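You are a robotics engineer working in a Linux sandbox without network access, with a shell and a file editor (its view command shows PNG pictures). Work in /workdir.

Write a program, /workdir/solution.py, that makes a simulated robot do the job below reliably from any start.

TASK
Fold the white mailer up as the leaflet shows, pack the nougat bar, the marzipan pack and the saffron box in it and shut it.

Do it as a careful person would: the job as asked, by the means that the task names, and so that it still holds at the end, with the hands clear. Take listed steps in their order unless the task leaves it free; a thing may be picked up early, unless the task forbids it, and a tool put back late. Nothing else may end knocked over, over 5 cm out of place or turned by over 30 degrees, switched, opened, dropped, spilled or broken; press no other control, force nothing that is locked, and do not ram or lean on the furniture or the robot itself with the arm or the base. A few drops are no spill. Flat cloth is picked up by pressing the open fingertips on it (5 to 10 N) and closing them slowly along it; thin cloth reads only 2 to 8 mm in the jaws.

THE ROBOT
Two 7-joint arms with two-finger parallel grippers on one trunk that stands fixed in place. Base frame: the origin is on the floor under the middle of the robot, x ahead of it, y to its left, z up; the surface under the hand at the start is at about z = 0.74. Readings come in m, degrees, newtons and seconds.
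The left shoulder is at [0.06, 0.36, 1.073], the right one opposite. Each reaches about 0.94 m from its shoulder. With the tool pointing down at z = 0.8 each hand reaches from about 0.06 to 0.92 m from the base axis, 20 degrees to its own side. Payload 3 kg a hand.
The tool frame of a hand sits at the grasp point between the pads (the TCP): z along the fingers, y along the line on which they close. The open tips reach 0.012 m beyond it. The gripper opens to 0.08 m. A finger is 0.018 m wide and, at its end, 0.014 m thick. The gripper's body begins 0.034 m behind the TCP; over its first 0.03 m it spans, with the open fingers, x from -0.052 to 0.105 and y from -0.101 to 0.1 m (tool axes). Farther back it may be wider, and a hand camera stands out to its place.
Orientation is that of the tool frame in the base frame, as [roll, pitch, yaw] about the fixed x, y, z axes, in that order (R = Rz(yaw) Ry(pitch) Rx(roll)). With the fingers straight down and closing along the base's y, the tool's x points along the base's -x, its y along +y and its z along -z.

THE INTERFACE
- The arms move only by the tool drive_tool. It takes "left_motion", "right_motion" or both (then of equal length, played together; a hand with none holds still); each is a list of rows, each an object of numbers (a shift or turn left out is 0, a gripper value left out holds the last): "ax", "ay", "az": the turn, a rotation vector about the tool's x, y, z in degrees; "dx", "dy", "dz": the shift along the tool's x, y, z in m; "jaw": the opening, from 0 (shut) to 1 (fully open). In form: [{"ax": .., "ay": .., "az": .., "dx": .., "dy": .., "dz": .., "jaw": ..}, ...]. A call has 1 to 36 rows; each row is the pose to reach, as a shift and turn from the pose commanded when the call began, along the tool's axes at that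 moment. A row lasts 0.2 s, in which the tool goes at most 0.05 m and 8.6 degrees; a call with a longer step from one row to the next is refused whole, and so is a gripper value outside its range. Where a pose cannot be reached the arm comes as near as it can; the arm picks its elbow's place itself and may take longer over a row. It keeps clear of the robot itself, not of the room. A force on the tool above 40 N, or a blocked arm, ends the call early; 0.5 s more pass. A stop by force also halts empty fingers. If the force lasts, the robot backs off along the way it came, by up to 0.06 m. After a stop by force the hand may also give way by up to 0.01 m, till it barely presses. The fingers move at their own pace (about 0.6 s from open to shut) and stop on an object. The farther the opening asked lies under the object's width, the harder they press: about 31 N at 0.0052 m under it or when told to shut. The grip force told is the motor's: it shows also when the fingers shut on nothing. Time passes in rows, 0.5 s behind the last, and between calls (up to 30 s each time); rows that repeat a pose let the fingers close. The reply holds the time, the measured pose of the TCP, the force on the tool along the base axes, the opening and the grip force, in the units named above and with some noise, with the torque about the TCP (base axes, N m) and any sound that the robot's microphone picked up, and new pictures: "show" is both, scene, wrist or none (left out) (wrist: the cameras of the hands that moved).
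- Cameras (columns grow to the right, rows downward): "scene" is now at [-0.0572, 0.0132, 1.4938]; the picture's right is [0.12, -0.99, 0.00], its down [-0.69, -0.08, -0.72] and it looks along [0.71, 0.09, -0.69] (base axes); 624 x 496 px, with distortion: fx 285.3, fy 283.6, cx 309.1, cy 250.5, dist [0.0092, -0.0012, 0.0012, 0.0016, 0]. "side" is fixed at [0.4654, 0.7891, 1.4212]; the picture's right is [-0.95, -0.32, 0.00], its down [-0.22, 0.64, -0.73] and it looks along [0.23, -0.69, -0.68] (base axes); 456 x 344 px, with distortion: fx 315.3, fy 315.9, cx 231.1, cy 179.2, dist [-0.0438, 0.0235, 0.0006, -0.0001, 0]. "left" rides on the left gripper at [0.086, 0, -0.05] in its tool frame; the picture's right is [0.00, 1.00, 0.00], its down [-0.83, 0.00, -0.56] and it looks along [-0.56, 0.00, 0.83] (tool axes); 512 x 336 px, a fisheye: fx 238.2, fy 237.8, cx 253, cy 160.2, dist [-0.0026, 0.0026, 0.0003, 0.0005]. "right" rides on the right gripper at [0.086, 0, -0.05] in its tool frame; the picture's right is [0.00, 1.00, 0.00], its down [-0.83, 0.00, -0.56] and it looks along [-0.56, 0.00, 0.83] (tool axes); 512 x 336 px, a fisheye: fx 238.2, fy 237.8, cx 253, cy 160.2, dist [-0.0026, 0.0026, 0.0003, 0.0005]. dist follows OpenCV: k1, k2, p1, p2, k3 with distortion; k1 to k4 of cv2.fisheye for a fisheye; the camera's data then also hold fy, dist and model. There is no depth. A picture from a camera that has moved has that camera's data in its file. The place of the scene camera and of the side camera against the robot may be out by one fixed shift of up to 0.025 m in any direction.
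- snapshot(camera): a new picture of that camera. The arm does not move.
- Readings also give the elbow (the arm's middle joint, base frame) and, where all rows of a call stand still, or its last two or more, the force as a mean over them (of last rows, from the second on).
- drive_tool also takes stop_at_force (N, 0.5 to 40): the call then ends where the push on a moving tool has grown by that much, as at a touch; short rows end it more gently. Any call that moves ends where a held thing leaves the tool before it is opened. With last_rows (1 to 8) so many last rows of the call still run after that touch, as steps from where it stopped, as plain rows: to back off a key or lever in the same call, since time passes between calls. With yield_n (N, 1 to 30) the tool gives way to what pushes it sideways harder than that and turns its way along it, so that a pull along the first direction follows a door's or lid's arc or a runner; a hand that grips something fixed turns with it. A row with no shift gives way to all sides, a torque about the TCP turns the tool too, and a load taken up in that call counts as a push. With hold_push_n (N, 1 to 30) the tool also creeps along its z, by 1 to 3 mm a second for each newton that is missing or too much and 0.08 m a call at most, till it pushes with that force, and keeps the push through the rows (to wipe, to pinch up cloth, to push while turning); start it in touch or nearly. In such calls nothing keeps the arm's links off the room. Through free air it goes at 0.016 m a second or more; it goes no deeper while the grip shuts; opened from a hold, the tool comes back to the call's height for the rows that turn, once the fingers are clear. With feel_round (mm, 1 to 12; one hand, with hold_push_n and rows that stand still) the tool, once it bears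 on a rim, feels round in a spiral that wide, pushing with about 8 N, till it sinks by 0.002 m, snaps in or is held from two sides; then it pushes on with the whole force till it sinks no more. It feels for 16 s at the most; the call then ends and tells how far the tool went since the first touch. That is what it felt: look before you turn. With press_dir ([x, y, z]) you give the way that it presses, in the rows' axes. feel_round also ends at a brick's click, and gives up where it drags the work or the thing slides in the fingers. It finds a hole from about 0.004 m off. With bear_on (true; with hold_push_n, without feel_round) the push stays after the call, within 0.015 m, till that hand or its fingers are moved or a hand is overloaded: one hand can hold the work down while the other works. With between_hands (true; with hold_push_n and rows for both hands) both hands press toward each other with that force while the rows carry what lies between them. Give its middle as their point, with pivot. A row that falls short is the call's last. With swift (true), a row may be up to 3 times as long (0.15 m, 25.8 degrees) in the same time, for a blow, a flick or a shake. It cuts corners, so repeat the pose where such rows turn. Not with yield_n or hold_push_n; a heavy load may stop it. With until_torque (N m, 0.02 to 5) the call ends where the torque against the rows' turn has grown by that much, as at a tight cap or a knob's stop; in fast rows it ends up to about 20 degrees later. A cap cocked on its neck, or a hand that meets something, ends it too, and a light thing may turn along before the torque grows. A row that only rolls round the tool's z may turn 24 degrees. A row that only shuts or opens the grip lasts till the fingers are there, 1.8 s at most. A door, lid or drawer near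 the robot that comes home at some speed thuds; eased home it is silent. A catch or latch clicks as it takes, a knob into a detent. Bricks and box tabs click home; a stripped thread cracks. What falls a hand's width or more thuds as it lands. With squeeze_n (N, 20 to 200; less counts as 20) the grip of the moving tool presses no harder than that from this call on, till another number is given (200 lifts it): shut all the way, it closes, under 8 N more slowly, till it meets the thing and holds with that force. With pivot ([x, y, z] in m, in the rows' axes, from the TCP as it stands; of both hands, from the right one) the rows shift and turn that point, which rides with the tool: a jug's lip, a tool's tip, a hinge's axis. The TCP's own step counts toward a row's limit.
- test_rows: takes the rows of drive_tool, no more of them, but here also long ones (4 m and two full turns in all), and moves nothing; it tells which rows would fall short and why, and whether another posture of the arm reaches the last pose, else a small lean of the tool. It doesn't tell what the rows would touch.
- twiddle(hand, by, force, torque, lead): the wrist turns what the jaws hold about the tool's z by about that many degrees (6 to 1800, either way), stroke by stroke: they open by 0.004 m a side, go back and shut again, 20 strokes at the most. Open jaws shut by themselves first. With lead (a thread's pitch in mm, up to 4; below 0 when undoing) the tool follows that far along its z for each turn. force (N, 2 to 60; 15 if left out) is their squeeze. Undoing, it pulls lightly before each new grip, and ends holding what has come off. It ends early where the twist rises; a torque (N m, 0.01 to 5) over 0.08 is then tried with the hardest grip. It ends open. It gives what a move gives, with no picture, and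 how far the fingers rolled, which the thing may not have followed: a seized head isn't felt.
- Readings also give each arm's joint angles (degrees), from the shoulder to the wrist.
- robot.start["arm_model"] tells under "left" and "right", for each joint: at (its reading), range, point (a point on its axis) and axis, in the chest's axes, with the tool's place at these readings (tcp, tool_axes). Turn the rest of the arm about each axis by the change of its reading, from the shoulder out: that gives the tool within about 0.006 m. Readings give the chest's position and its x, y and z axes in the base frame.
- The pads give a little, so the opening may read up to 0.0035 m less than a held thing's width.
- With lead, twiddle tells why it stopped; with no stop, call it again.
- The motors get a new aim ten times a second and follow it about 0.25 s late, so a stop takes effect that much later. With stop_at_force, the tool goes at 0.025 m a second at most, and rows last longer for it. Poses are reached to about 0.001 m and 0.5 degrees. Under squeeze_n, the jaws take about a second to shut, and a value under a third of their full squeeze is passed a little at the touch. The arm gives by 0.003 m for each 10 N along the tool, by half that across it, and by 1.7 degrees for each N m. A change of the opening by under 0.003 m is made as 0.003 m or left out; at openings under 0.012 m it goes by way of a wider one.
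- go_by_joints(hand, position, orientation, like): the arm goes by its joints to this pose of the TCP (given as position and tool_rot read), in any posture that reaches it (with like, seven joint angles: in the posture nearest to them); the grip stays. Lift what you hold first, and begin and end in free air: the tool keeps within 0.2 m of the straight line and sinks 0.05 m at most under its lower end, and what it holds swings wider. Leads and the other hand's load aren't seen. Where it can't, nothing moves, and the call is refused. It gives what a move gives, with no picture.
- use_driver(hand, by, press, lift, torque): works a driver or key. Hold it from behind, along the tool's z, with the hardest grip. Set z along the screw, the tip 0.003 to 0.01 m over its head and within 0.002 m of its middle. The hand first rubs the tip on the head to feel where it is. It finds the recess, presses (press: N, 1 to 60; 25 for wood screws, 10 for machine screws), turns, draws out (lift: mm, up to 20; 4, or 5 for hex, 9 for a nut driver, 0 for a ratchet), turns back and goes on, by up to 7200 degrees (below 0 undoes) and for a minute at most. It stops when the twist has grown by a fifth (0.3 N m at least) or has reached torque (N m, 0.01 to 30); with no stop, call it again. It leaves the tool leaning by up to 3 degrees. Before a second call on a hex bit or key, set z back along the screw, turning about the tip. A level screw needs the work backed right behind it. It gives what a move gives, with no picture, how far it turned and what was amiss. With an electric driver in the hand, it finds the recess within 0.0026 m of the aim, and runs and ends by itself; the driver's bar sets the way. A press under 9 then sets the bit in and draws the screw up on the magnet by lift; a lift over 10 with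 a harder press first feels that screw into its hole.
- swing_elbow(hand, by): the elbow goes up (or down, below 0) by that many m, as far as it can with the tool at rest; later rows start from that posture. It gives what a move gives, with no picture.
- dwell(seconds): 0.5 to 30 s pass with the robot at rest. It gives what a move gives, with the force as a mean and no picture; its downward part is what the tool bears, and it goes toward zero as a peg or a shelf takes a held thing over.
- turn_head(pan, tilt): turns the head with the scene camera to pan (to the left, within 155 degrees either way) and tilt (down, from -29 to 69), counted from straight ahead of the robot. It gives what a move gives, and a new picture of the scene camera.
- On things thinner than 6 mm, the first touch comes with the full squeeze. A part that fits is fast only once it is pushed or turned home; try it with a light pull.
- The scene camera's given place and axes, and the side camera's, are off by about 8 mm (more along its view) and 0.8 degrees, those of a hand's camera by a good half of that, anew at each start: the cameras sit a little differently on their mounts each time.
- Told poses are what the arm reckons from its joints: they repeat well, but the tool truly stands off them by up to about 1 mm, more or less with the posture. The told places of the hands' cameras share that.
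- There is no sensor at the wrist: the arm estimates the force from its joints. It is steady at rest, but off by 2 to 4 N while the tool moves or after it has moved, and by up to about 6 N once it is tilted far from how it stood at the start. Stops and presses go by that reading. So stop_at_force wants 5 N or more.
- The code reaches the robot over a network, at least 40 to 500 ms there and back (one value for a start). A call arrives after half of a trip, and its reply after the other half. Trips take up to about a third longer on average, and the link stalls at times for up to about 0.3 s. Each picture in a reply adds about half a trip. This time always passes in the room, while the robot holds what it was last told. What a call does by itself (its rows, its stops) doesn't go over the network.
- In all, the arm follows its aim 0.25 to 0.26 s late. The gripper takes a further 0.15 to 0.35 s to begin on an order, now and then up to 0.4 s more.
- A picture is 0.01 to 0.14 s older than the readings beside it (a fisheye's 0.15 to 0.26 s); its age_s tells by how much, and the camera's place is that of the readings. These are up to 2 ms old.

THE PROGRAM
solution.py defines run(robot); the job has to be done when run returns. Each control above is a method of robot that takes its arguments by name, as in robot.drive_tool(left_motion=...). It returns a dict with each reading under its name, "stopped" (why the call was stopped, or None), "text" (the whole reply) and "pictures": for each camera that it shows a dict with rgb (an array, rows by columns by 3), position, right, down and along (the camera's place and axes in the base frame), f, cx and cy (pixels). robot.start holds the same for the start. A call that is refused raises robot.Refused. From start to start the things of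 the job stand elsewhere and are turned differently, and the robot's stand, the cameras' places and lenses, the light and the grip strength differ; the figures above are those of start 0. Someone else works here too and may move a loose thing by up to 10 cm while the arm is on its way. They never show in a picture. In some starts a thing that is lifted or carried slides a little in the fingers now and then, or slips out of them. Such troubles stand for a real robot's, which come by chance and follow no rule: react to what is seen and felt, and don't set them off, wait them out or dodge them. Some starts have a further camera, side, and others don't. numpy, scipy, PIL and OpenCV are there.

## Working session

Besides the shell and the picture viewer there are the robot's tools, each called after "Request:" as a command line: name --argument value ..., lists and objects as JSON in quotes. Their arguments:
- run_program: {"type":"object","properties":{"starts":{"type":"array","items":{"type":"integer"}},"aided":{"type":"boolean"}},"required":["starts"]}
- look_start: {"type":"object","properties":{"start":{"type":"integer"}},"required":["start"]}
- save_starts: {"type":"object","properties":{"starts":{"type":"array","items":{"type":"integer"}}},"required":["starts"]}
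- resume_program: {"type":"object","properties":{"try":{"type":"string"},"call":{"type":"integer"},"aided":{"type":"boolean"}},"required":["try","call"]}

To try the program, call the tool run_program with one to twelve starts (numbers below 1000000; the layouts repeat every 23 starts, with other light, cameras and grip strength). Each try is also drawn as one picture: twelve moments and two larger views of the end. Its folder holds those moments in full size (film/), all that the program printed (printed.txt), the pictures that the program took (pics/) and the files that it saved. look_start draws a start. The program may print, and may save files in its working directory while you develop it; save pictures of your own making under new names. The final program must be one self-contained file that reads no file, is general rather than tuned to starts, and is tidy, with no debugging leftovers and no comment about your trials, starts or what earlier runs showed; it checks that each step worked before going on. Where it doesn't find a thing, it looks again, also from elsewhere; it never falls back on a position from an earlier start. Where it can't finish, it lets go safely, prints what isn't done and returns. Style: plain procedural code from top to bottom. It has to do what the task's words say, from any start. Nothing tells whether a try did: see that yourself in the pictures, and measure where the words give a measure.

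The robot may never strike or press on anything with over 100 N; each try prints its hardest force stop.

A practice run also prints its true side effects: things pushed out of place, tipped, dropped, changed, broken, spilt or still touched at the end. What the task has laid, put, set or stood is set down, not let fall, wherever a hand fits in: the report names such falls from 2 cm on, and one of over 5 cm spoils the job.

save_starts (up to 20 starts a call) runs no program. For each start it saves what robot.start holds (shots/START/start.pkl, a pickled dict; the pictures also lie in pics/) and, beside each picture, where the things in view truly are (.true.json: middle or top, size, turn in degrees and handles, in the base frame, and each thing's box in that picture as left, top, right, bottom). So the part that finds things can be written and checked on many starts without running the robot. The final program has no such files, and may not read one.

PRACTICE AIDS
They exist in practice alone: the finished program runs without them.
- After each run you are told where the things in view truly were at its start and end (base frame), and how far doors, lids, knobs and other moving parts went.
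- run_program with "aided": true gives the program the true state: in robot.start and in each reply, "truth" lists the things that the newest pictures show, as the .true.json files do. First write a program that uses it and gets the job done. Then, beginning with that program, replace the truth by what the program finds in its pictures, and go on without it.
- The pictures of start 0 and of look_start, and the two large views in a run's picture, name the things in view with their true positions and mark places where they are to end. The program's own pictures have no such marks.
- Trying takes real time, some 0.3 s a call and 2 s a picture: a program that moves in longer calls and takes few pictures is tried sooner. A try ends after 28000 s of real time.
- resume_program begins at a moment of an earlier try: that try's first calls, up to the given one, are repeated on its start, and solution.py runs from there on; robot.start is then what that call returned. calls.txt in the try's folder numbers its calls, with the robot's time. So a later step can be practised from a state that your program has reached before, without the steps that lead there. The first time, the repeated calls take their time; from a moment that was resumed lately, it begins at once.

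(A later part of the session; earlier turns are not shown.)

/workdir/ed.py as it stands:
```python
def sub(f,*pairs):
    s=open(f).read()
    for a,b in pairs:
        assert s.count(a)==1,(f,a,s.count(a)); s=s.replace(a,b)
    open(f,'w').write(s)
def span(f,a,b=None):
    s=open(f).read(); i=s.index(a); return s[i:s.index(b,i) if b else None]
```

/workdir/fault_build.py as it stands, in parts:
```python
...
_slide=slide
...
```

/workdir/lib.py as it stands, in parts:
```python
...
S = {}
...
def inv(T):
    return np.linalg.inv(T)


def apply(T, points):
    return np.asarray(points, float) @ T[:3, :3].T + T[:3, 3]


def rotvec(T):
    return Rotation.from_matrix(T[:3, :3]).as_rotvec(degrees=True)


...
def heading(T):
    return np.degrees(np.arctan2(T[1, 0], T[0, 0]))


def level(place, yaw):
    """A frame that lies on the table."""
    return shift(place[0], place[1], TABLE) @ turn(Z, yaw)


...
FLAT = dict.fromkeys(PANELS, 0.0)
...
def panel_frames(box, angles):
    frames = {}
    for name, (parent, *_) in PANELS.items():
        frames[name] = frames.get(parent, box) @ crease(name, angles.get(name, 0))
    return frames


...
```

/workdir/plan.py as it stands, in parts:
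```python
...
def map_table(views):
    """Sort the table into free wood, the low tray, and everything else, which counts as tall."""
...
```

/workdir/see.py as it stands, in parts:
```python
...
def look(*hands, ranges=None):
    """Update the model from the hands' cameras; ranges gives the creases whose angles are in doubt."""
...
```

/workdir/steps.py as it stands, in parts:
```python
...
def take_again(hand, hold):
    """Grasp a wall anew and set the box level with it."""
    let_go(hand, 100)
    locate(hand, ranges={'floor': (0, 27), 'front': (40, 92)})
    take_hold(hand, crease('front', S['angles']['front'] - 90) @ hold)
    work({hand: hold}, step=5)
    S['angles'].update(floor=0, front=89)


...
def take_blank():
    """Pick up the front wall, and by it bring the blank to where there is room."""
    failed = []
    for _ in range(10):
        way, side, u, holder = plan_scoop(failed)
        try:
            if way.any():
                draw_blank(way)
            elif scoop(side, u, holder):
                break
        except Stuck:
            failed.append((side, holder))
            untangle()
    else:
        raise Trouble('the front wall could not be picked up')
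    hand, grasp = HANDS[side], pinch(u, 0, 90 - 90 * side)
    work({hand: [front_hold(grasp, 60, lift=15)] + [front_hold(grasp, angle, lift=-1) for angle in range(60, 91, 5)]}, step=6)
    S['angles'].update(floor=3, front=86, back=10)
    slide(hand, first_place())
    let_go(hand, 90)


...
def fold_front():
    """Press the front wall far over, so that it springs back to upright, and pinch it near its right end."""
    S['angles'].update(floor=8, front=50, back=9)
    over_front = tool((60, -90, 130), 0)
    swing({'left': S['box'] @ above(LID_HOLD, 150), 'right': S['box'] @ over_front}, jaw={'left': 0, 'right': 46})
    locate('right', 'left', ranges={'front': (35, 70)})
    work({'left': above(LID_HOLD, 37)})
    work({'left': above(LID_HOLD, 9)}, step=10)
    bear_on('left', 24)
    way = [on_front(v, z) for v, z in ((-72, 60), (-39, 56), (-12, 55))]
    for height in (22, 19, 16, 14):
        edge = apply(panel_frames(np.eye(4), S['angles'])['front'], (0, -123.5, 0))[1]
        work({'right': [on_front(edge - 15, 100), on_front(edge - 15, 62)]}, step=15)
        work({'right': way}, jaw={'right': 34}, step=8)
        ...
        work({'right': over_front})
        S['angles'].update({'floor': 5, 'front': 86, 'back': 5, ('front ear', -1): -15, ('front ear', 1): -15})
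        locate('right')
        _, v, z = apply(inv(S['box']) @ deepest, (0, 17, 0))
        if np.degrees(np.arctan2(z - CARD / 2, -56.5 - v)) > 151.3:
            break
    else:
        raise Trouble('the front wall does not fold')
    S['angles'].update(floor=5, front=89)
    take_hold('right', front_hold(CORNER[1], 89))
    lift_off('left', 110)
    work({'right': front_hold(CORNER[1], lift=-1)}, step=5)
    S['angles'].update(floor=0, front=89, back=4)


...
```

Request:
run_program --starts '[95,118,122,127,131,133]' --aided true

```text
start 95: the program ran to its end; ended at 381 s after 182 calls; force stops 1, the hardest at 40 N; side effects: parcel right side is still touched; parcel right inner is still touched; parcel right roll is still touched; picture: runs/126_start95/film.png
truly, at the start (base frame, m): white mailer middle [0.572, 0.283, 0.741], turned -124.0 degrees; nougat bar middle [0.518, -0.031, 0.754], turned 44.0 degrees; white mailer inside top [0.575, 0.281, 0.743], turned -124.0 degrees; marzipan pack middle [0.577, -0.092, 0.755], turned 44.0 degrees; saffron box middle [0.637, -0.153, 0.754], turned 44.0 degrees; goods tray middle [0.577, -0.092, 0.746], turned 44.0 degrees; white mailer left outer wall middle [0.645, 0.393, 0.741], turned to -0.0 degrees (shut 90.0, open 0.0); white mailer left front ear middle [0.565, 0.432, 0.741], turned to -0.0 degrees (shut 90.0, open 0.0); white mailer left wall top middle [0.665, 0.424, 0.741], turned to 0.0 degrees (shut 90.0, open 0.0); white mailer front wall middle [0.497, 0.333, 0.741], turned to 0.0 degrees (shut 90.0, open 0.0); white mailer left back ear middle [0.712, 0.334, 0.741], turned to 0.0 degrees (shut 90.0, open 0.0); white mailer back wall middle [0.647, 0.233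, 0.741], turned to -0.0 degrees (shut 90.0, open 0.0); white mailer left inner wall middle [0.685, 0.454, 0.741], turned to 0.0 degrees (shut 90.0, open 0.0); white mailer left lid wing middle [0.782, 0.277, 0.741], turned to 0.0 degrees (shut 90.0, open 0.0); white mailer right front ear middle [0.432, 0.232, 0.741], turned to -0.0 degrees (shut 90.0, open 0.0); white mailer right outer wall middle [0.499, 0.173, 0.741], turned to -0.0 degrees (shut 90.0, open 0.0)
truly, at the end (base frame, m): white mailer middle [0.605, 0.178, 0.741], turned 101.0 degrees; nougat bar middle [0.518, -0.031, 0.754], turned 44.0 degrees; white mailer inside top [0.601, 0.178, 0.743], turned 101.0 degrees; marzipan pack middle [0.577, -0.092, 0.755], turned 44.0 degrees; saffron box middle [0.637, -0.153, 0.754], turned 44.0 degrees; white mailer right inner wall middle [0.587, 0.268, 0.777], turned to 99.0 degrees (shut 90.0, open 0.0); white mailer right outer wall middle [0.586, 0.275, 0.775], turned to 90.0 degrees (shut 90.0, open 0.0); white mailer right front ear middle [0.617, 0.278, 0.774], turned to 89.6 degrees (shut 90.0, open 0.0); white mailer right wall top middle [0.586, 0.271, 0.809], turned to 81.3 degrees (shut 90.0, open 0.0); white mailer right back ear middle [0.555, 0.265, 0.774], turned to 89.6 degrees (shut 90.0, open 0.0); white mailer front wall middle [0.661, 0.19, 0.775], turned to 89.1 degrees (shut 90.0, open 0.0); white mailer back wall middle [0.549, 0.167, 0.775], turned to 89.1 degrees (shut 90.0, open 0.0); white mailer right lid wing middle [0.483, 0.268, 0.84], turned to 0.1 degrees (shut 90.0, open 0.0); white mailer lid middle [0.505, 0.158, 0.84], turned to -53.6 degrees (shut 90.0, open 0.0); white mailer left inner wall middle [0.623, 0.089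, 0.776], turned to 89.7 degrees (shut 90.0, open 0.0); white mailer left front ear middle [0.655, 0.092, 0.774], turned to 89.5 degrees (shut 90.0, open 0.0)
truly, parts that move: white mailer left outer wall turns from 90 (shut) to 0 (open) degrees: -0 at the start, -0 to 90.4 on the way, 89.6 at the end; white mailer left front ear turns from 90 (shut) to 0 (open) degrees: -0 at the start, -41.5 to 164.7 on the way, 89.5 at the end; white mailer left wall top turns from 90 (shut) to 0 (open) degrees: 0 at the start, -0.1 to 98 on the way, 89.7 at the end; white mailer front wall turns from 90 (shut) to 0 (open) degrees: 0 at the start, 0 to 153.4 on the way, 89.1 at the end; white mailer left back ear turns from 90 (shut) to 0 (open) degrees: 0 at the start, 0 to 119.5 on the way, 89.5 at the end; white mailer back wall turns from 90 (shut) to 0 (open) degrees: -0 at the start, -0 to 90.7 on the way, 89.1 at the end; white mailer left inner wall turns from 90 (shut) to 0 (open) degrees: 0 at the start, 0 to 101.9 on the way, 89.7 at the end; white mailer left lid wing turns from 90 (shut) to 0 (open) degrees: 0 at the start, -0.4 to 2.2 on the way, 1.2 at the end

start 118: the program ran to its end; ended at 624 s after 249 calls; force stops 0; side effects: parcel right side is still touched; parcel right inner is still touched; parcel right roll is still touched; picture: runs/126_start118/film.png
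truly, at the start (base frame, m): white mailer middle [0.572, 0.283, 0.741], turned -124.0 degrees; nougat bar middle [0.518, -0.031, 0.754], turned 44.0 degrees; white mailer inside top [0.575, 0.281, 0.743], turned -124.0 degrees; marzipan pack middle [0.577, -0.092, 0.755], turned 44.0 degrees; saffron box middle [0.637, -0.153, 0.754], turned 44.0 degrees; white mailer left outer wall middle [0.645, 0.393, 0.741], turned to -0.0 degrees (shut 90.0, open 0.0); white mailer front wall middle [0.497, 0.333, 0.741], turned to 0.0 degrees (shut 90.0, open 0.0); white mailer left front ear middle [0.565, 0.432, 0.741], turned to -0.0 degrees (shut 90.0, open 0.0); white mailer back wall middle [0.647, 0.233, 0.741], turned to -0.0 degrees (shut 90.0, open 0.0); white mailer left wall top middle [0.665, 0.424, 0.741], turned to 0.0 degrees (shut 90.0, open 0.0); white mailer left back ear middle [0.712, 0.334, 0.741], turned to 0.0 degrees (shut 90.0, open 0.0); goods tray middle [0.577, -0.092, 0.746], turned 44.0 degrees; white mailer left inner wall middle [0.685, 0.454, 0.741], turned to 0.0 degrees (shut 90.0, open 0.0); white mailer right outer wall middle [0.499, 0.173, 0.741], turned to -0.0 degrees (shut 90.0, open 0.0); white mailer right front ear middle [0.432, 0.232, 0.741], turned to -0.0 degrees (shut 90.0, open 0.0); white mailer right back ear middle [0.579, 0.134, 0.741], turned to 0.0 degrees (shut 90.0, open 0.0)
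truly, at the end (base frame, m): white mailer middle [0.6, 0.172, 0.742], turned 101.0 degrees; nougat bar middle [0.516, -0.034, 0.754], turned 45.0 degrees; white mailer inside top [0.596, 0.172, 0.743], turned 101.0 degrees; marzipan pack middle [0.577, -0.095, 0.755], turned 45.0 degrees; saffron box middle [0.637, -0.155, 0.754], turned 45.0 degrees; white mailer right inner wall middle [0.582, 0.262, 0.775], turned to 89.9 degrees (shut 90.0, open 0.0); white mailer right outer wall middle [0.581, 0.269, 0.775], turned to 89.9 degrees (shut 90.0, open 0.0); white mailer right front ear middle [0.612, 0.272, 0.774], turned to 89.5 degrees (shut 90.0, open 0.0); white mailer right wall top middle [0.582, 0.265, 0.809], turned to 90.6 degrees (shut 90.0, open 0.0); white mailer right back ear middle [0.55, 0.259, 0.774], turned to 89.5 degrees (shut 90.0, open 0.0); white mailer front wall middle [0.656, 0.183, 0.775], turned to 89.9 degrees (shut 90.0, open 0.0); white mailer back wall middle [0.544, 0.161, 0.775], turned to 89.2 degrees (shut 90.0, open 0.0); white mailer right lid wing middle [0.478, 0.262, 0.84], turned to 0.6 degrees (shut 90.0, open 0.0); white mailer lid middle [0.499, 0.152, 0.84], turned to -54.8 degrees (shut 90.0, open 0.0); white mailer left inner wall middle [0.618, 0.083, 0.776], turned to 90.1 degrees (shut 90.0, open 0.0); white mailer left front ear middle [0.649, 0.085, 0.774], turned to 89.5 degrees (shut 90.0, open 0.0)
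truly, parts that move: white mailer left outer wall turns from 90 (shut) to 0 (open) degrees: -0 at the start, -0 to 90.4 on the way, 89.6 at the end; white mailer front wall turns from 90 (shut) to 0 (open) degrees: 0 at the start, 0 to 151.3 on the way, 89.9 at the end; white mailer left front ear turns from 90 (shut) to 0 (open) degrees: -0 at the start, -34.5 to 163.5 on the way, 89.5 at the end; white mailer back wall turns from 90 (shut) to 0 (open) degrees: -0 at the start, -0 to 92.6 on the way, 89.2 at the end; white mailer left wall top turns from 90 (shut) to 0 (open) degrees: 0 at the start, -0.1 to 98 on the way, 89.3 at the end; white mailer left back ear turns from 90 (shut) to 0 (open) degrees: 0 at the start, 0 to 122.3 on the way, 89.5 at the end; white mailer left inner wall turns from 90 (shut) to 0 (open) degrees: 0 at the start, -0.1 to 109.1 on the way, 90.1 at the end; white mailer right outer wall turns from 90 (shut) to 0 (open) degrees: -0 at the start, -0 to 90.4 on the way, 89.9 at the end

start 122: the program ran to its end; ended at 531 s after 242 calls; force stops 0; side effects: parcel right side is still touched; parcel right inner is still touched; parcel right roll is still touched; picture: runs/126_start122/film.png
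truly, at the start (base frame, m): white mailer middle [0.663, 0.187, 0.741], turned -13.0 degrees; nougat bar middle [0.764, -0.192, 0.754], turned -98.0 degrees; white mailer inside top [0.663, 0.191, 0.743], turned -13.0 degrees; marzipan pack middle [0.68, -0.18, 0.755], turned -98.0 degrees; saffron box middle [0.596, -0.168, 0.754], turned -98.0 degrees; white mailer left back ear middle [0.565, 0.3, 0.741], turned to 0.0 degrees (shut 90.0, open 0.0); white mailer back wall middle [0.682, 0.275, 0.741], turned to -0.0 degrees (shut 90.0, open 0.0); white mailer left outer wall middle [0.534, 0.216, 0.741], turned to -0.0 degrees (shut 90.0, open 0.0); goods tray middle [0.68, -0.18, 0.746], turned -98.0 degrees; white mailer left wall top middle [0.498, 0.224, 0.741], turned to 0.0 degrees (shut 90.0, open 0.0); white mailer left lid wing middle [0.592, 0.385, 0.741], turned to 0.0 degrees (shut 90.0, open 0.0); white mailer lid middle [0.701, 0.361, 0.741], turned to -0.0 degrees (shut 90.0, open 0.0); white mailer left inner wall middle [0.462, 0.232, 0.741], turned to 0.0 degrees (shut 90.0, open 0.0); white mailer left front ear middle [0.526, 0.127, 0.741], turned to -0.0 degrees (shut 90.0, open 0.0); white mailer front wall middle [0.643, 0.099, 0.741], turned to 0.0 degrees (shut 90.0, open 0.0); white mailer right back ear middle [0.799, 0.247, 0.741], turned to 0.0 degrees (shut 90.0, open 0.0)
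truly, at the end (base frame, m): white mailer middle [0.575, 0.149, 0.742], turned 101.0 degrees; nougat bar middle [0.764, -0.192, 0.754], turned -98.0 degrees; white mailer inside top [0.571, 0.149, 0.743], turned 101.0 degrees; marzipan pack middle [0.68, -0.18, 0.755], turned -98.0 degrees; saffron box middle [0.596, -0.168, 0.754], turned -98.0 degrees; white mailer right inner wall middle [0.557, 0.24, 0.776], turned to 91.4 degrees (shut 90.0, open 0.0); white mailer right outer wall middle [0.556, 0.246, 0.775], turned to 89.6 degrees (shut 90.0, open 0.0); white mailer right front ear middle [0.587, 0.249, 0.774], turned to 89.5 degrees (shut 90.0, open 0.0); white mailer right wall top middle [0.556, 0.243, 0.809], turned to 89.0 degrees (shut 90.0, open 0.0); white mailer right back ear middle [0.525, 0.236, 0.774], turned to 89.5 degrees (shut 90.0, open 0.0); white mailer front wall middle [0.63, 0.16, 0.775], turned to 90.1 degrees (shut 90.0, open 0.0); white mailer back wall middle [0.519, 0.138, 0.775], turned to 89.2 degrees (shut 90.0, open 0.0); white mailer right lid wing middle [0.451, 0.239, 0.838], turned to 0.1 degrees (shut 90.0, open 0.0); white mailer lid middle [0.473, 0.129, 0.838], turned to -56.6 degrees (shut 90.0, open 0.0); white mailer left inner wall middle [0.593, 0.06, 0.776], turned to 90.9 degrees (shut 90.0, open 0.0); white mailer left front ear middle [0.624, 0.062, 0.774], turned to 89.5 degrees (shut 90.0, open 0.0)
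truly, parts that move: white mailer left back ear turns from 90 (shut) to 0 (open) degrees: 0 at the start, 0 to 121 on the way, 89.5 at the end; white mailer back wall turns from 90 (shut) to 0 (open) degrees: -0 at the start, -0 to 91.6 on the way, 89.2 at the end; white mailer left outer wall turns from 90 (shut) to 0 (open) degrees: -0 at the start, -0 to 90.4 on the way, 89.6 at the end; white mailer left wall top turns from 90 (shut) to 0 (open) degrees: 0 at the start, 0 to 97.5 on the way, 88.5 at the end; white mailer left lid wing turns from 90 (shut) to 0 (open) degrees: 0 at the start, -0.5 to 2.5 on the way, 0.7 at the end; white mailer lid turns from 90 (shut) to 0 (open) degrees: -0 at the start, -88.5 to 15.2 on the way, -56.6 at the end; white mailer left inner wall turns from 90 (shut) to 0 (open) degrees: 0 at the start, 0 to 109.9 on the way, 90.9 at the end; white mailer left front ear turns from 90 (shut) to 0 (open) degrees: -0 at the start, -33.5 to 163.2 on the way, 89.5 at the end

start 127: the program ran to its end; ended at 614 s after 274 calls; force stops 0; side effects: parcel right side is still touched; parcel right inner is still touched; parcel right roll is still touched; picture: runs/126_start127/film.png
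truly, at the start (base frame, m): white mailer middle [0.618, 0.204, 0.741], turned -2.0 degrees; nougat bar middle [0.508, -0.145, 0.754], turned 110.0 degrees; white mailer inside top [0.618, 0.208, 0.743], turned -2.0 degrees; marzipan pack middle [0.588, -0.116, 0.755], turned 110.0 degrees; saffron box middle [0.668, -0.086, 0.754], turned 110.0 degrees; white mailer left back ear middle [0.501, 0.296, 0.741], turned to 0.0 degrees (shut 90.0, open 0.0); white mailer left wall top middle [0.449, 0.209, 0.741], turned to 0.0 degrees (shut 90.0, open 0.0); white mailer left outer wall middle [0.486, 0.208, 0.741], turned to -0.0 degrees (shut 90.0, open 0.0); white mailer left inner wall middle [0.413, 0.21, 0.741], turned to 0.0 degrees (shut 90.0, open 0.0); white mailer left lid wing middle [0.511, 0.386, 0.741], turned to 0.0 degrees (shut 90.0, open 0.0); goods tray middle [0.588, -0.116, 0.746], turned 110.0 degrees; white mailer back wall middle [0.621, 0.294, 0.741], turned to -0.0 degrees (shut 90.0, open 0.0); white mailer left front ear middle [0.496, 0.119, 0.741], turned to -0.0 degrees (shut 90.0, open 0.0); white mailer lid middle [0.623, 0.383, 0.741], turned to -0.0 degrees (shut 90.0, open 0.0); white mailer front wall middle [0.616, 0.114, 0.741], turned to 0.0 degrees (shut 90.0, open 0.0); white mailer tuck flap middle [0.626, 0.467, 0.741], turned to -0.0 degrees (shut 90.0, open 0.0)
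truly, at the end (base frame, m): white mailer middle [0.61, 0.188, 0.742], turned 102.0 degrees; nougat bar middle [0.508, -0.145, 0.754], turned 110.0 degrees; white mailer inside top [0.606, 0.187, 0.743], turned 102.0 degrees; marzipan pack middle [0.588, -0.116, 0.755], turned 110.0 degrees; saffron box middle [0.668, -0.09, 0.754], turned 109.0 degrees; white mailer right inner wall middle [0.591, 0.278, 0.777], turned to 98.8 degrees (shut 90.0, open 0.0); white mailer right outer wall middle [0.59, 0.284, 0.775], turned to 89.7 degrees (shut 90.0, open 0.0); white mailer right front ear middle [0.621, 0.287, 0.774], turned to 89.5 degrees (shut 90.0, open 0.0); white mailer right wall top middle [0.59, 0.281, 0.809], turned to 81.5 degrees (shut 90.0, open 0.0); white mailer right back ear middle [0.559, 0.275, 0.774], turned to 89.5 degrees (shut 90.0, open 0.0); white mailer front wall middle [0.665, 0.199, 0.775], turned to 89.4 degrees (shut 90.0, open 0.0); white mailer back wall middle [0.554, 0.176, 0.775], turned to 89.1 degrees (shut 90.0, open 0.0); white mailer right lid wing middle [0.486, 0.277, 0.839], turned to 0.1 degrees (shut 90.0, open 0.0); white mailer lid middle [0.508, 0.167, 0.839], turned to -55.3 degrees (shut 90.0, open 0.0); white mailer left inner wall middle [0.628, 0.098, 0.776], turned to 90.7 degrees (shut 90.0, open 0.0); white mailer left front ear middle [0.66, 0.101, 0.774], turned to 89.5 degrees (shut 90.0, open 0.0)
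truly, parts that move: white mailer left back ear turns from 90 (shut) to 0 (open) degrees: 0 at the start, -1.5 to 122 on the way, 89.5 at the end; white mailer left wall top turns from 90 (shut) to 0 (open) degrees: 0 at the start, 0 to 97.8 on the way, 88.6 at the end; white mailer left outer wall turns from 90 (shut) to 0 (open) degrees: -0 at the start, -0 to 90.4 on the way, 89.6 at the end; white mailer left inner wall turns from 90 (shut) to 0 (open) degrees: 0 at the start, 0 to 107.5 on the way, 90.7 at the end; white mailer left lid wing turns from 90 (shut) to 0 (open) degrees: 0 at the start, -6.5 to 3 on the way, -0.6 at the end; white mailer back wall turns from 90 (shut) to 0 (open) degrees: -0 at the start, -0 to 95.8 on the way, 89.1 at the end; white mailer left front ear turns from 90 (shut) to 0 (open) degrees: -0 at the start, -33.9 to 171.6 on the way, 89.5 at the end; white mailer lid turns from 90 (shut) to 0 (open) degrees: -0 at the start, -89.4 to 15.5 on the way, -55.3 at the end

start 131: the program ran to its end; ended at 503 s after 246 calls; force stops 0; side effects: parcel right side is still touched; parcel right inner is still touched; parcel right roll is still touched; picture: runs/126_start131/film.png
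truly, at the start (base frame, m): white mailer middle [0.499, 0.045, 0.741], turned -124.0 degrees; nougat bar middle [0.481, -0.235, 0.754], turned 59.0 degrees; white mailer inside top [0.502, 0.043, 0.743], turned -124.0 degrees; marzipan pack middle [0.554, -0.279, 0.755], turned 59.0 degrees; saffron box middle [0.627, -0.322, 0.754], turned 59.0 degrees; white mailer front wall middle [0.425, 0.095, 0.741], turned to 0.0 degrees (shut 90.0, open 0.0); goods tray middle [0.554, -0.279, 0.746], turned 59.0 degrees; white mailer left front ear middle [0.493, 0.194, 0.741], turned to -0.0 degrees (shut 90.0, open 0.0); white mailer left outer wall middle [0.573, 0.155, 0.741], turned to -0.0 degrees (shut 90.0, open 0.0); white mailer back wall middle [0.574, -0.005, 0.741], turned to -0.0 degrees (shut 90.0, open 0.0); white mailer right front ear middle [0.358, -0.005, 0.741], turned to -0.0 degrees (shut 90.0, open 0.0); white mailer right outer wall middle [0.425, -0.064, 0.741], turned to -0.0 degrees (shut 90.0, open 0.0); white mailer left wall top middle [0.594, 0.185, 0.741], turned to 0.0 degrees (shut 90.0, open 0.0); white mailer left back ear middle [0.64, 0.095, 0.741], turned to 0.0 degrees (shut 90.0, open 0.0); white mailer right back ear middle [0.505, -0.104, 0.741], turned to 0.0 degrees (shut 90.0, open 0.0); white mailer right wall top middle [0.404, -0.095, 0.741], turned to 0.0 degrees (shut 90.0, open 0.0)
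truly, at the end (base frame, m): white mailer middle [0.584, 0.151, 0.742], turned 101.0 degrees; nougat bar middle [0.485, -0.234, 0.754], turned 58.0 degrees; white mailer inside top [0.581, 0.15, 0.743], turned 101.0 degrees; marzipan pack middle [0.558, -0.279, 0.755], turned 58.0 degrees; saffron box middle [0.63, -0.324, 0.754], turned 58.0 degrees; white mailer right inner wall middle [0.567, 0.241, 0.776], turned to 91.2 degrees (shut 90.0, open 0.0); white mailer right outer wall middle [0.565, 0.247, 0.775], turned to 90.0 degrees (shut 90.0, open 0.0); white mailer right front ear middle [0.597, 0.25, 0.774], turned to 89.6 degrees (shut 90.0, open 0.0); white mailer right wall top middle [0.566, 0.244, 0.809], turned to 89.2 degrees (shut 90.0, open 0.0); white mailer right back ear middle [0.535, 0.238, 0.774], turned to 89.6 degrees (shut 90.0, open 0.0); white mailer front wall middle [0.64, 0.162, 0.775], turned to 89.2 degrees (shut 90.0, open 0.0); white mailer back wall middle [0.529, 0.14, 0.775], turned to 89.2 degrees (shut 90.0, open 0.0); white mailer right lid wing middle [0.462, 0.241, 0.839], turned to 0.1 degrees (shut 90.0, open 0.0); white mailer lid middle [0.484, 0.131, 0.839], turned to -55.1 degrees (shut 90.0, open 0.0); white mailer left inner wall middle [0.602, 0.061, 0.776], turned to 90.6 degrees (shut 90.0, open 0.0); white mailer left front ear middle [0.634, 0.064, 0.774], turned to 89.5 degrees (shut 90.0, open 0.0)
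truly, parts that move: white mailer front wall turns from 90 (shut) to 0 (open) degrees: 0 at the start, 0 to 150.9 on the way, 89.2 at the end; white mailer left front ear turns from 90 (shut) to 0 (open) degrees: -0 at the start, -32.5 to 163.8 on the way, 89.5 at the end; white mailer left outer wall turns from 90 (shut) to 0 (open) degrees: -0 at the start, -0 to 90.4 on the way, 89.6 at the end; white mailer back wall turns from 90 (shut) to 0 (open) degrees: -0 at the start, -0 to 91.5 on the way, 89.2 at the end; white mailer right front ear turns from 90 (shut) to 0 (open) degrees: -0 at the start, -32.5 to 172 on the way, 89.6 at the end; white mailer right outer wall turns from 90 (shut) to 0 (open) degrees: -0 at the start, -0 to 90.3 on the way, 90 at the end; white mailer left wall top turns from 90 (shut) to 0 (open) degrees: 0 at the start, 0 to 97.1 on the way, 88.8 at the end; white mailer left back ear turns from 90 (shut) to 0 (open) degrees: 0 at the start, -0.8 to 128.1 on the way, 89.5 at the end

start 133: the program ran to its end; ended at 263 s after 129 calls; force stops 0; side effects: none; picture: runs/126_start133/film.png
truly, at the start (base frame, m): white mailer middle [0.581, 0.266, 0.741], turned -57.0 degrees; nougat bar middle [0.676, -0.208, 0.754], turned -78.0 degrees; white mailer inside top [0.584, 0.268, 0.743], turned -57.0 degrees; marzipan pack middle [0.593, -0.225, 0.755], turned -78.0 degrees; saffron box middle [0.51, -0.243, 0.754], turned -78.0 degrees; goods tray middle [0.593, -0.225, 0.746], turned -78.0 degrees; white mailer front wall middle [0.506, 0.218, 0.741], turned to 0.0 degrees (shut 90.0, open 0.0); white mailer right front ear middle [0.571, 0.117, 0.741], turned to -0.0 degrees (shut 90.0,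 open 0.0); white mailer right outer wall middle [0.652, 0.155, 0.741], turned to -0.0 degrees (shut 90.0, open 0.0); white mailer back wall middle [0.657, 0.315, 0.741], turned to -0.0 degrees (shut 90.0, open 0.0); white mailer right wall top middle [0.672, 0.124, 0.741], turned to 0.0 degrees (shut 90.0, open 0.0); white mailer right back ear middle [0.72, 0.213, 0.741], turned to 0.0 degrees (shut 90.0, open 0.0); white mailer left front ear middle [0.442, 0.319, 0.741], turned to -0.0 degrees (shut 90.0, open 0.0); white mailer left outer wall middle [0.51, 0.377, 0.741], turned to -0.0 degrees (shut 90.0, open 0.0); white mailer right inner wall middle [0.692, 0.093, 0.741], turned to 0.0 degrees (shut 90.0, open 0.0); white mailer left back ear middle [0.591, 0.415, 0.741], turned to 0.0 degrees (shut 90.0, open 0.0)
truly, at the end (base frame, m): white mailer middle [0.54, 0.098, 0.761], turned -3.0 degrees; nougat bar middle [0.676, -0.208, 0.754], turned -78.0 degrees; white mailer inside top [0.541, 0.102, 0.761], turned -3.0 degrees; marzipan pack middle [0.593, -0.225, 0.755], turned -78.0 degrees; saffron box middle [0.51, -0.243, 0.754], turned -78.0 degrees; white mailer right front ear middle [0.657, 0.043, 0.813], turned to -14.1 degrees (shut 90.0, open 0.0); white mailer front wall middle [0.538, 0.055, 0.812], turned to 88.0 degrees (shut 90.0, open 0.0); white mailer right outer wall middle [0.672, 0.091, 0.762], turned to 0.2 degrees (shut 90.0, open 0.0); white mailer right wall top middle [0.709, 0.089, 0.762], turned to 0.2 degrees (shut 90.0, open 0.0); white mailer right inner wall middle [0.745, 0.088, 0.762], turned to 0.2 degrees (shut 90.0, open 0.0); white mailer left front ear middle [0.442, 0.083, 0.803], turned to 83.7 degrees (shut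 90.0, open 0.0); white mailer right back ear middle [0.664, 0.173, 0.756], turned to 0.6 degrees (shut 90.0, open 0.0); white mailer back wall middle [0.545, 0.181, 0.757], turned to 46.4 degrees (shut 90.0, open 0.0); goods tray middle [0.593, -0.225, 0.746], turned -78.0 degrees; white mailer left outer wall middle [0.409, 0.105, 0.763], turned to 4.5 degrees (shut 90.0, open 0.0); white mailer left back ear middle [0.437, 0.175, 0.775], turned to 61.2 degrees (shut 90.0, open 0.0)
truly, parts that move: white mailer front wall turns from 90 (shut) to 0 (open) degrees: 0 at the start, 0 to 151.4 on the way, 88 at the end; white mailer right front ear turns from 90 (shut) to 0 (open) degrees: -0 at the start, -34.4 to -0 on the way, -14.1 at the end; white mailer right outer wall turns from 90 (shut) to 0 (open) degrees: -0 at the start, -0 to 5.3 on the way, 0.2 at the end; white mailer back wall turns from 90 (shut) to 0 (open) degrees: -0 at the start, -0 to 82.6 on the way, 46.4 at the end; white mailer right wall top turns from 90 (shut) to 0 (open) degrees: 0 at the start, 0 to 0.3 on the way, 0.2 at the end; white mailer right back ear turns from 90 (shut) to 0 (open) degrees: 0 at the start, 0 to 4.5 on the way, 0.6 at the end; white mailer left front ear turns from 90 (shut) to 0 (open) degrees: -0 at the start, -34.4 to 162.9 on the way, 83.7 at the end; white mailer left outer wall turns from 90 (shut) to 0 (open) degrees: -0 at the start, -0 to 20 on the way, 4.5 at the end
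```

```bash
cd /workdir && ./lq 126 | grep -v "survey\|plan\| slide" | cut -c1-170; ./mv 126_start133 12 200; grep "passed its limit" runs/126_start95/moves.txt | cut -c1-60
```

```text
== 126_start118
94 FAULT prebend_left skip
126 take_again
199 FAULT close_right_side skip
211 take_again
246 END
249 end l[96 -5 24] F[ 0 -2 -1] w9 r[-471  181  283] F[ 1 -1 -2] w30 box [0 0 0] [0 0 0] | FW=90 L=-55
== 126_start122
94 FAULT prebend_left skip
168 FAULT close_right_side out
174 take_again
192 take_again
239 END
242 end l[95 -5 24] F[ 0  1 -1] w10 r[-457  147  278] F[-2  0 -2] w30 box [ 0 -1  0] [0 0 0] | FW=90 L=-57
== 126_start127
64 FAULT fold_back out
77 take_again
81 take_again ok 138/157 was [-14  56] 0 err [-0.1  0.3] -0.1 tilt [-22   0] est 4  FW=80(+13) BW=22(-18) rFE=-13(-6)
119 prebend_left ok 93/156 was [1 1] -0 err [-0.8 -0.8] -0.4 tilt [-7  0] est 0  FW=83(+7) BW=54(-8) lBE=63(-3)
119 FAULT prebend_left out
124 take_again
157 take_again
241 take_again
245 take_again ok 56/59 was [-5  1] 0 err [3.  4.6] 1.9 tilt [0 0] est -3  FW=89 rFE=89(-5)
271 END
274 end l[94 -5 25] F[0 1 3] w9 r[-488  193  283] F[0 0 1] w30 box [-1 -2  0] [0 0 0] | FW=89 L=-55 rT=82 rI=99
== 126_start131
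79 fold_back ok 144/230 was [6 2] -0 err [-5.   0.8] -1.0 tilt [ 0 -2] est 0  FW=90 rFE=-14(-3)
118 take_flap ok 135/155 was [-7 -6] -1 err [ 5.3 -1.5] -0.1   FW=87(+3) L=-36
139 take_again
157 take_flap ok 131/157 was [ 3 -1] -0 err [ 8.3 -3. ] 0.7 tilt [0 2] est 0  FW=90 L=-34
243 END
246 end l[96 -4 24] F[0 0 2] w10 r[-459  150  280] F[-1 -1  0] w30 box [ 1 -2  0] [0 0 1] | FW=89 L=-55
== 126_start133
95 FAULT prebend_left high
101 take_again
105 take_again ok 124/142 was [ 15 -14] -4 err [-0.7  0. ] -0.1 tilt [-19   0] est 18  FW=88(-27) lFE=84(-3) lO=5(+15)
112 take_hold ok 94/106 was [  5 -16] -3 err [-0.4 -0.5] 0.0 tilt [-19   0] est 19  FW=88(-27) lFE=84(-3) lO=5(+15)
119 take_hold ok 89/102 was [  5 -16] -3 err [-0.7  0.6] 0.1 tilt [-20   0] est 19  FW=88(-27) lFE=84(-3) lO=4(+16)
126 take_hold ok 88/100 was [  5 -16] -2 err [-0.7  0.6] 0.0 tilt [-20   0] est 19  FW=88(-27) lFE=84(-3) lO=4(+16)
126 TROUBLE in close_left_side a wall could not be grasped
129 end l[-42 440 280] F[-1  0  0] w0 r[ 95 -94 174] F[-1 -1  0] w30 box [ 1  2 20] [-20   0   0] | FW=88 BW=46 lFE=84 lBE=61 lO=4 rFE=-14
== 126_start95
179 END
182 end l[96 -5 25] F[1 1 5] w9 r[-480  180  281] F[-1  1  0] w30 box [ 1 -3  0] [0 0 1] | FW=89 L=-54 rT=81 rI=99
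109 grip/let_go l[-123 477 280] F[-1 1 0] w0 r[ 67 -57 77] F[-1 0 0] w30 
110 back_off/let_go l[-123 477 280] F[-1 1 0] w0 r[ 93 -75 172] F[-2 -1 -2] w30 
113 swing/take_hold l[-96 467 280] F[-1 1 -1] w0 r[ 83 -66 135] F[-1 0 0] w34 
114 take_hold/take_again l[-96 467 280] F[0 1 0] w0 r[ 67 -58 78] F[ 0 -1 0] w34 
115 grip/take_hold l[-96 467 280] F[0 1 0] w0 r[ 67 -58 78] F[ 0 -1 -1] w0 
116 grip/let_go l[-96 467 280] F[-1 1 0] w0 r[ 67 -58 78] F[-1 -1 -1] w30 
117 back_off/let_go l[-95 467 280] F[0 0 0] w0 r[ 92 -74 174] F[-1 0 -1] w30 
120 swing/take_hold l[-68 454 280] F[ 0 -1 0] w0 r[ 82 -67 136] F[-1 0 0] w34 
121 take_hold/take_again l[-68 454 280] F[-1 0 0] w0 r[ 67 -56 78] F[-1 0 0] w34 
122 grip/take_hold l[-68 454 280] F[0 0 0] w0 r[ 67 -56 78] F[-1 0 1] w0 
123 grip/let_go l[-68 454 280] F[-1 0 0] w0 r[ 67 -56 78] F[-1 0 1] w30 
124 back_off/let_go l[-67 454 280] F[-1 0 0] w0 r[ 93 -73 174] F[-1 -1 0] w30 
21 scoop/take_blank l[ 40 -60 114] F[ 0  1 -1] w60 r[ 37 172
```

```bash
cd /workdir && grep "passed its limit" runs/126_start95/moves.txt | sed -E 's/\[ *-?[0-9]+( +-?[0-9]+){6}\]//g; s/ +/ /g' | cut -c1-220; sed -n 14,19p runs/126_start95/moves.txt | sed -E 's/\[ *-?[0-9]+( +-?[0-9]+){6}\]//g; s/ +/ /g' | cut -c1-120
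cat > v9.py <<'P'
import sys,glob,pickle
exec(''.join(open('/workdir/'+f).read() for f in('lib.py','see.py','plan.py','steps.py','close.py')))
np.set_printoptions(precision=1,suppress=True)
_pic=picture
def load(d):
    global measured,opening
    out=[]
    for v in d['views']:
        measured=lambda h:d['hands'][h][0]; opening=lambda h,v=v:v['opening']
        out.append(_pic(v['camera'],dict(v['data'],rgb=cv2.imdecode(v['png'],1))))
    opening=lambda h:d['hands'][h][1]
    return out
def relook(f,ranges,**angles):
    global picture
    sv=pickle.load(open(glob.glob(f.rsplit('/',1)[0]+'/look_01_survey.pkl')[0],'rb')); d=pickle.load(open(f,'rb'))
    S.update(wood=d['wood'],mounts=d['mounts'],box=sv['box'],angles=dict(FLAT)); map_table(load(sv))
    V={v['camera']:v for v in load(d)}; picture=lambda h:V[h]
    S.update(box=d['box'],angles=dict(d['angles'])|angles); ok=look(*V,ranges=ranges or d['ranges'])
    T=d['tfloor']; L=level(T[:3,3],heading(T)); rock=-rotvec(inv(L)@T)[0]
    tip=lambda F:apply(F['front'],(68,-110,1.5))
    return '%s floor %.0f/%.0f front %.0f/%.0f grasp err %s'%(ok,S['angles']['floor'],rock,S['angles']['front'],d['tangles']['front'],L[:3,:3].T@(tip(panel_frames(S['box'],S['angles']))-tip(panel_frames(T,d['tangles']))))
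if __name__=='__main__':
  for f in sorted(glob.glob('runs/12[346]*/look_*_take_again.pkl')+glob.glob('runs/12[34]*/look_*_slide.pkl')):
    print(f[5:-4],relook(f,None),'|',relook(f,{'floor':(0,27)},front=86))
P
python3 v9.py
```

```text
21 scoop/take_blank l[ 40 -60 114] F[ 0 1 -1] w60 r[ 37 172 7] F[ 3 -3 6] w0 stopped in row 3 (right hand): the force on the tool passed its limit at 40 N (the readings are from after the stop); the commanded pose is now
23 scoop/take_blank l[ 41 -100 61] F[1 1 1] w80 r[ 39 174 7] F[1 0 3] w0 
24 scoop/take_blank l[ 40 -100 30] F[0 2 1] w80 r[ 39 174 7] F[ 2 -1 4] w0 
25 scoop/take_blank l[ 41 -71 30] F[0 0 2] w80 r[ 39 174 7] F[ 0 -1 4] w0 
26 scoop/take_blank l[ 41 -38 123] F[-1 1 -1] w80 r[ 39 174 7] F[0 0 4] w0 
27 grip/scoop l[ 41 -39 123] F[0 0 0] w3 r[ 39 174 7] F[1 0 4] w0 
28 lift_off/scoop l[ 41 -39 123] F[0 1 0] w3 r[ 39 174 115] F[1 0 0] w0 
124_start111/look_10_slide True floor -0/0 front 88/88 grasp err [-1.8 -0.7 -0.5] | True floor 4/0 front 86/88 grasp err [-3.9  1.9  8.2]
124_start92/look_03_slide True floor 10/11 front 46/45 grasp err [-1.3 -0.6 -1.3] | False floor 3/11 front 86/45 grasp err [ 1.2 10.3 -5.6]
124_start92/look_08_slide True floor -0/-0 front 88/88 grasp err [-0.7 -0.3 -0.1] | True floor 1/-0 front 87/88 grasp err [-0.6 -0.3  1.1]
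126_start118/look_11_take_again True floor 0/-0 front 86/88 grasp err [ 0.3 -1.9  0.7] | True floor 0/-0 front 86/88 grasp err [ 0.3 -2.   0.8]
126_start118/look_19_take_again True floor -2/0 front 89/88 grasp err [ 3.5  3.4 -4. ] | True floor -2/0 front 86/88 grasp err [ 3.5  1.  -4.1]
126_start122/look_16_take_again True floor -1/-1 front 90/88 grasp err [ 2.4  4.3 -1.7] | True floor -0/-1 front 89/88 grasp err [ 2.   4.  -0.1]
126_start122/look_17_take_again True floor -0/0 front 89/88 grasp err [ 0.5  2.3 -0.6] | True floor -0/0 front 88/88 grasp err [ 0.5  1.7 -0.4]
126_start127/look_07_take_again True floor 4/22 front 93/80 grasp err [ -0.  -12.6 -33.8] | True floor 5/22 front 91/80 grasp err [  0.  -13.3 -31.8]
126_start127/look_12_take_again True floor -1/0 front 83/83 grasp err [-0.7 -1.4 -1.7] | True floor -1/0 front 84/83 grasp err [-1.  -1.4 -2.9]
126_start127/look_14_take_again True floor 0/0 front 82/88 grasp err [-0.  -4.4  0.4] | True floor 1/0 front 86/88 grasp err [ 0.1 -0.9  1.1]
126_start127/look_22_take_again True floor -3/-0 front 89/89 grasp err [ 4.9  4.6 -5.5] | True floor -3/-0 front 88/89 grasp err [ 5.1  3.9 -5.8]
126_start131/look_12_take_again True floor 29/29 front 86/87 grasp err [-0.1 -1.   0.1] | True floor 29/29 front 86/87 grasp err [-0.1 -1.1  0.3]
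126_start133/look_10_take_again True floor 18/19 front 61/88 grasp err [ -0.6 -25.8   0.6] | True floor 18/19 front 88/88 grasp err [-0.7 -0.7 -1.1]
```

```bash
cd /workdir && python3 - <<'P'
from ed import sub
sub('steps.py',
("'front': (40, 92)})","'front': S['front at rest']})"),
("""    S['angles'].update(floor=3, front=86, back=10)
""","""    S['angles'].update(floor=3, front=86, back=10)
    S['front at rest'] = (35, 70)
"""),
("ranges={'front': (35, 70)})","ranges={'front': S['front at rest']})"),
("""    S['angles'].update(floor=5, front=89)
""","""    S['angles'].update(floor=5, front=89)
    S['front at rest'] = (82, 90)
"""))
P
python3 - <<'P'
import os; os.chdir('/workdir')
import v9,glob
for f in sorted(glob.glob('runs/126*/look_*_take_again.pkl'))[4:]: print(f[5:-4],v9.relook(f,{'floor':(0,27),'front':(82,90)}))
P
sed -n 7,13p runs/126_start95/moves.txt | sed -E 's/ +/ /g' | cut -c1-170;  sed -n 9,13p runs/125_start95/moves.txt | sed -E 's/ +/ /g' | cut -c1-170; grep -H "passed its limit" runs/1[12]*/moves.txt | sed -E 's/\[ *-?[0-9]+( +-?[0-9]+){2,6}\]//g; s/ +/ /g; s/moves.txt//; s/the force on the tool passed its limit//' | cut -c6-110
```

```text
126_start127/look_07_take_again True floor 5/22 front 92/80 grasp err [  0.  -12.6 -32.7]
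126_start127/look_12_take_again True floor -1/0 front 83/83 grasp err [-0.7 -1.4 -1.7]
126_start127/look_14_take_again True floor 0/0 front 82/88 grasp err [-0.  -4.4  0.4]
126_start127/look_22_take_again True floor -3/-0 front 89/89 grasp err [ 4.9  4.6 -5.5]
126_start131/look_12_take_again True floor 29/29 front 86/87 grasp err [-0.1 -1.   0.1]
126_start133/look_10_take_again True floor 18/19 front 88/88 grasp err [-0.6 -0.8 -0.7]
16 bear_on/scoop l[ 40 -92 2] F[ 0 -3 5] w60 r[ 40 170 7] F[ 2 -1 8] w0 [ 10 23 0 151 12 4 -126] [ 41 67 -4 64 16 33 -28] 
17 bear_on/scoop l[ 40 -92 2] F[-1 -3 4] w60 r[ 40 170 6] F[ 7 -2 16] w0 [ 10 23 0 151 12 4 -126] [ 41 67 -4 64 16 33 -28] 
18 scoop/take_blank l[ 40 -90 2] F[ 0 -12 12] w61 r[ 40 170 6] F[ 5 -1 14] w0 [ 11 23 0 150 12 4 -126] [ 41 67 -4 63 16 33 -28] 
19 scoop/take_blank l[ 40 -53 105] F[ 1 -13 6] w62 r[ 39 174 7] F[ 2 3 15] w0 [ 16 8 -5 148 4 23 -117] [ 41 68 -4 63 16 32 -28] 
20 scoop/take_blank l[ 40 -51 109] F[ 1 -12 6] w62 r[ 39 174 7] F[ 3 3 15] w0 [ 16 7 -5 148 4 23 -116] [ 41 68 -4 63 16 32 -28] 
21 scoop/take_blank l[ 40 -60 114] F[ 0 1 -1] w60 r[ 37 172 7] F[ 3 -3 6] w0 [ 15 5 -5 150 4 23 -117] [ 41 68 -4 63 16 33 -28] stopped in row 3 (right hand): the force on
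22 l[ 41 -120 92] F[ 1 1 -2] w60 r[ 39 174 7] F[2 0 3] w0 [ 13 2 -6 159 5 16 -122] [ 41 68 -4 63 16 33 -28] 
18 scoop/take_blank l[ 40 -91 2] F[ 0 -13 12] w61 r[ 38 171 6] F[ 6 0 16] w0 [ 10 23 0 150 13 5 -126] [ 40 68 -3 63 14 32 -27] 
19 scoop/take_blank l[ 40 -54 106] F[ 0 -12 5] w62 r[ 38 174 6] F[ 3 4 16] w0 [ 14 7 -4 148 4 23 -117] [ 40 68 -3 63 14 32 -27] 
20 scoop/take_blank l[ 40 -52 109] F[ 2 -14 6] w62 r[ 38 174 6] F[ 3 4 16] w0 [ 15 7 -4 148 4 24 -117] [ 40 68 -3 63 14 32 -27] 
21 scoop/take_blank l[ 40 -121 91] F[0 2 0] w60 r[ 38 174 6] F[ 5 4 16] w0 [ 12 2 -5 159 7 16 -123] [ 40 68 -3 63 14 32 -27] 
22 scoop/take_blank l[ 40 -101 61] F[0 0 0] w80 r[ 38 174 6] F[ 4 4 16] w0 [ -50 28 47 165 -1 -28 -134] [ 40 68 -3 63 14 32 -27] 
110_start48/:41 bear_on/fold_front l F w10 r F w46 stopped in row 3 (left hand):  at 40 N (the readings a
121_start13/:41 drag/run l F w0 r F w0 stopped in row 23 (left hand):  at 40 N (the readings are from aft
121_start4/:41 drag/run l F w0 r F w7 stopped in row 16 (right hand):  at 40 N (the readings are from aft
122_start10/:1051 9 draw_blank:882/take_blank:939 stopped in row 20 (right hand):  at 52 N (the readings 
122_start56/:5668 9 draw_blank:882/take_blank:939 stopped in row 14 (right hand):  at 40 N (the readings 
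124_start104/:95 prebend_left/close_left_side l F w0 r F w3 stopped in row 26 (right hand):  at 40 N (the
125_start103/:120 roll_in/roll_in l F w3 r F w11 stopped in row 16 (right hand):  at 46 N (the readings a
126_start95/:21 scoop/take_blank l F w60 r F w0 stopped in row 3 (right hand):  at 40 N (the readings are
```

```bash
cd /workdir && ./fin && cp solution.py final_127.py
```

```text
unused top []
1739 lines, longest 139
```

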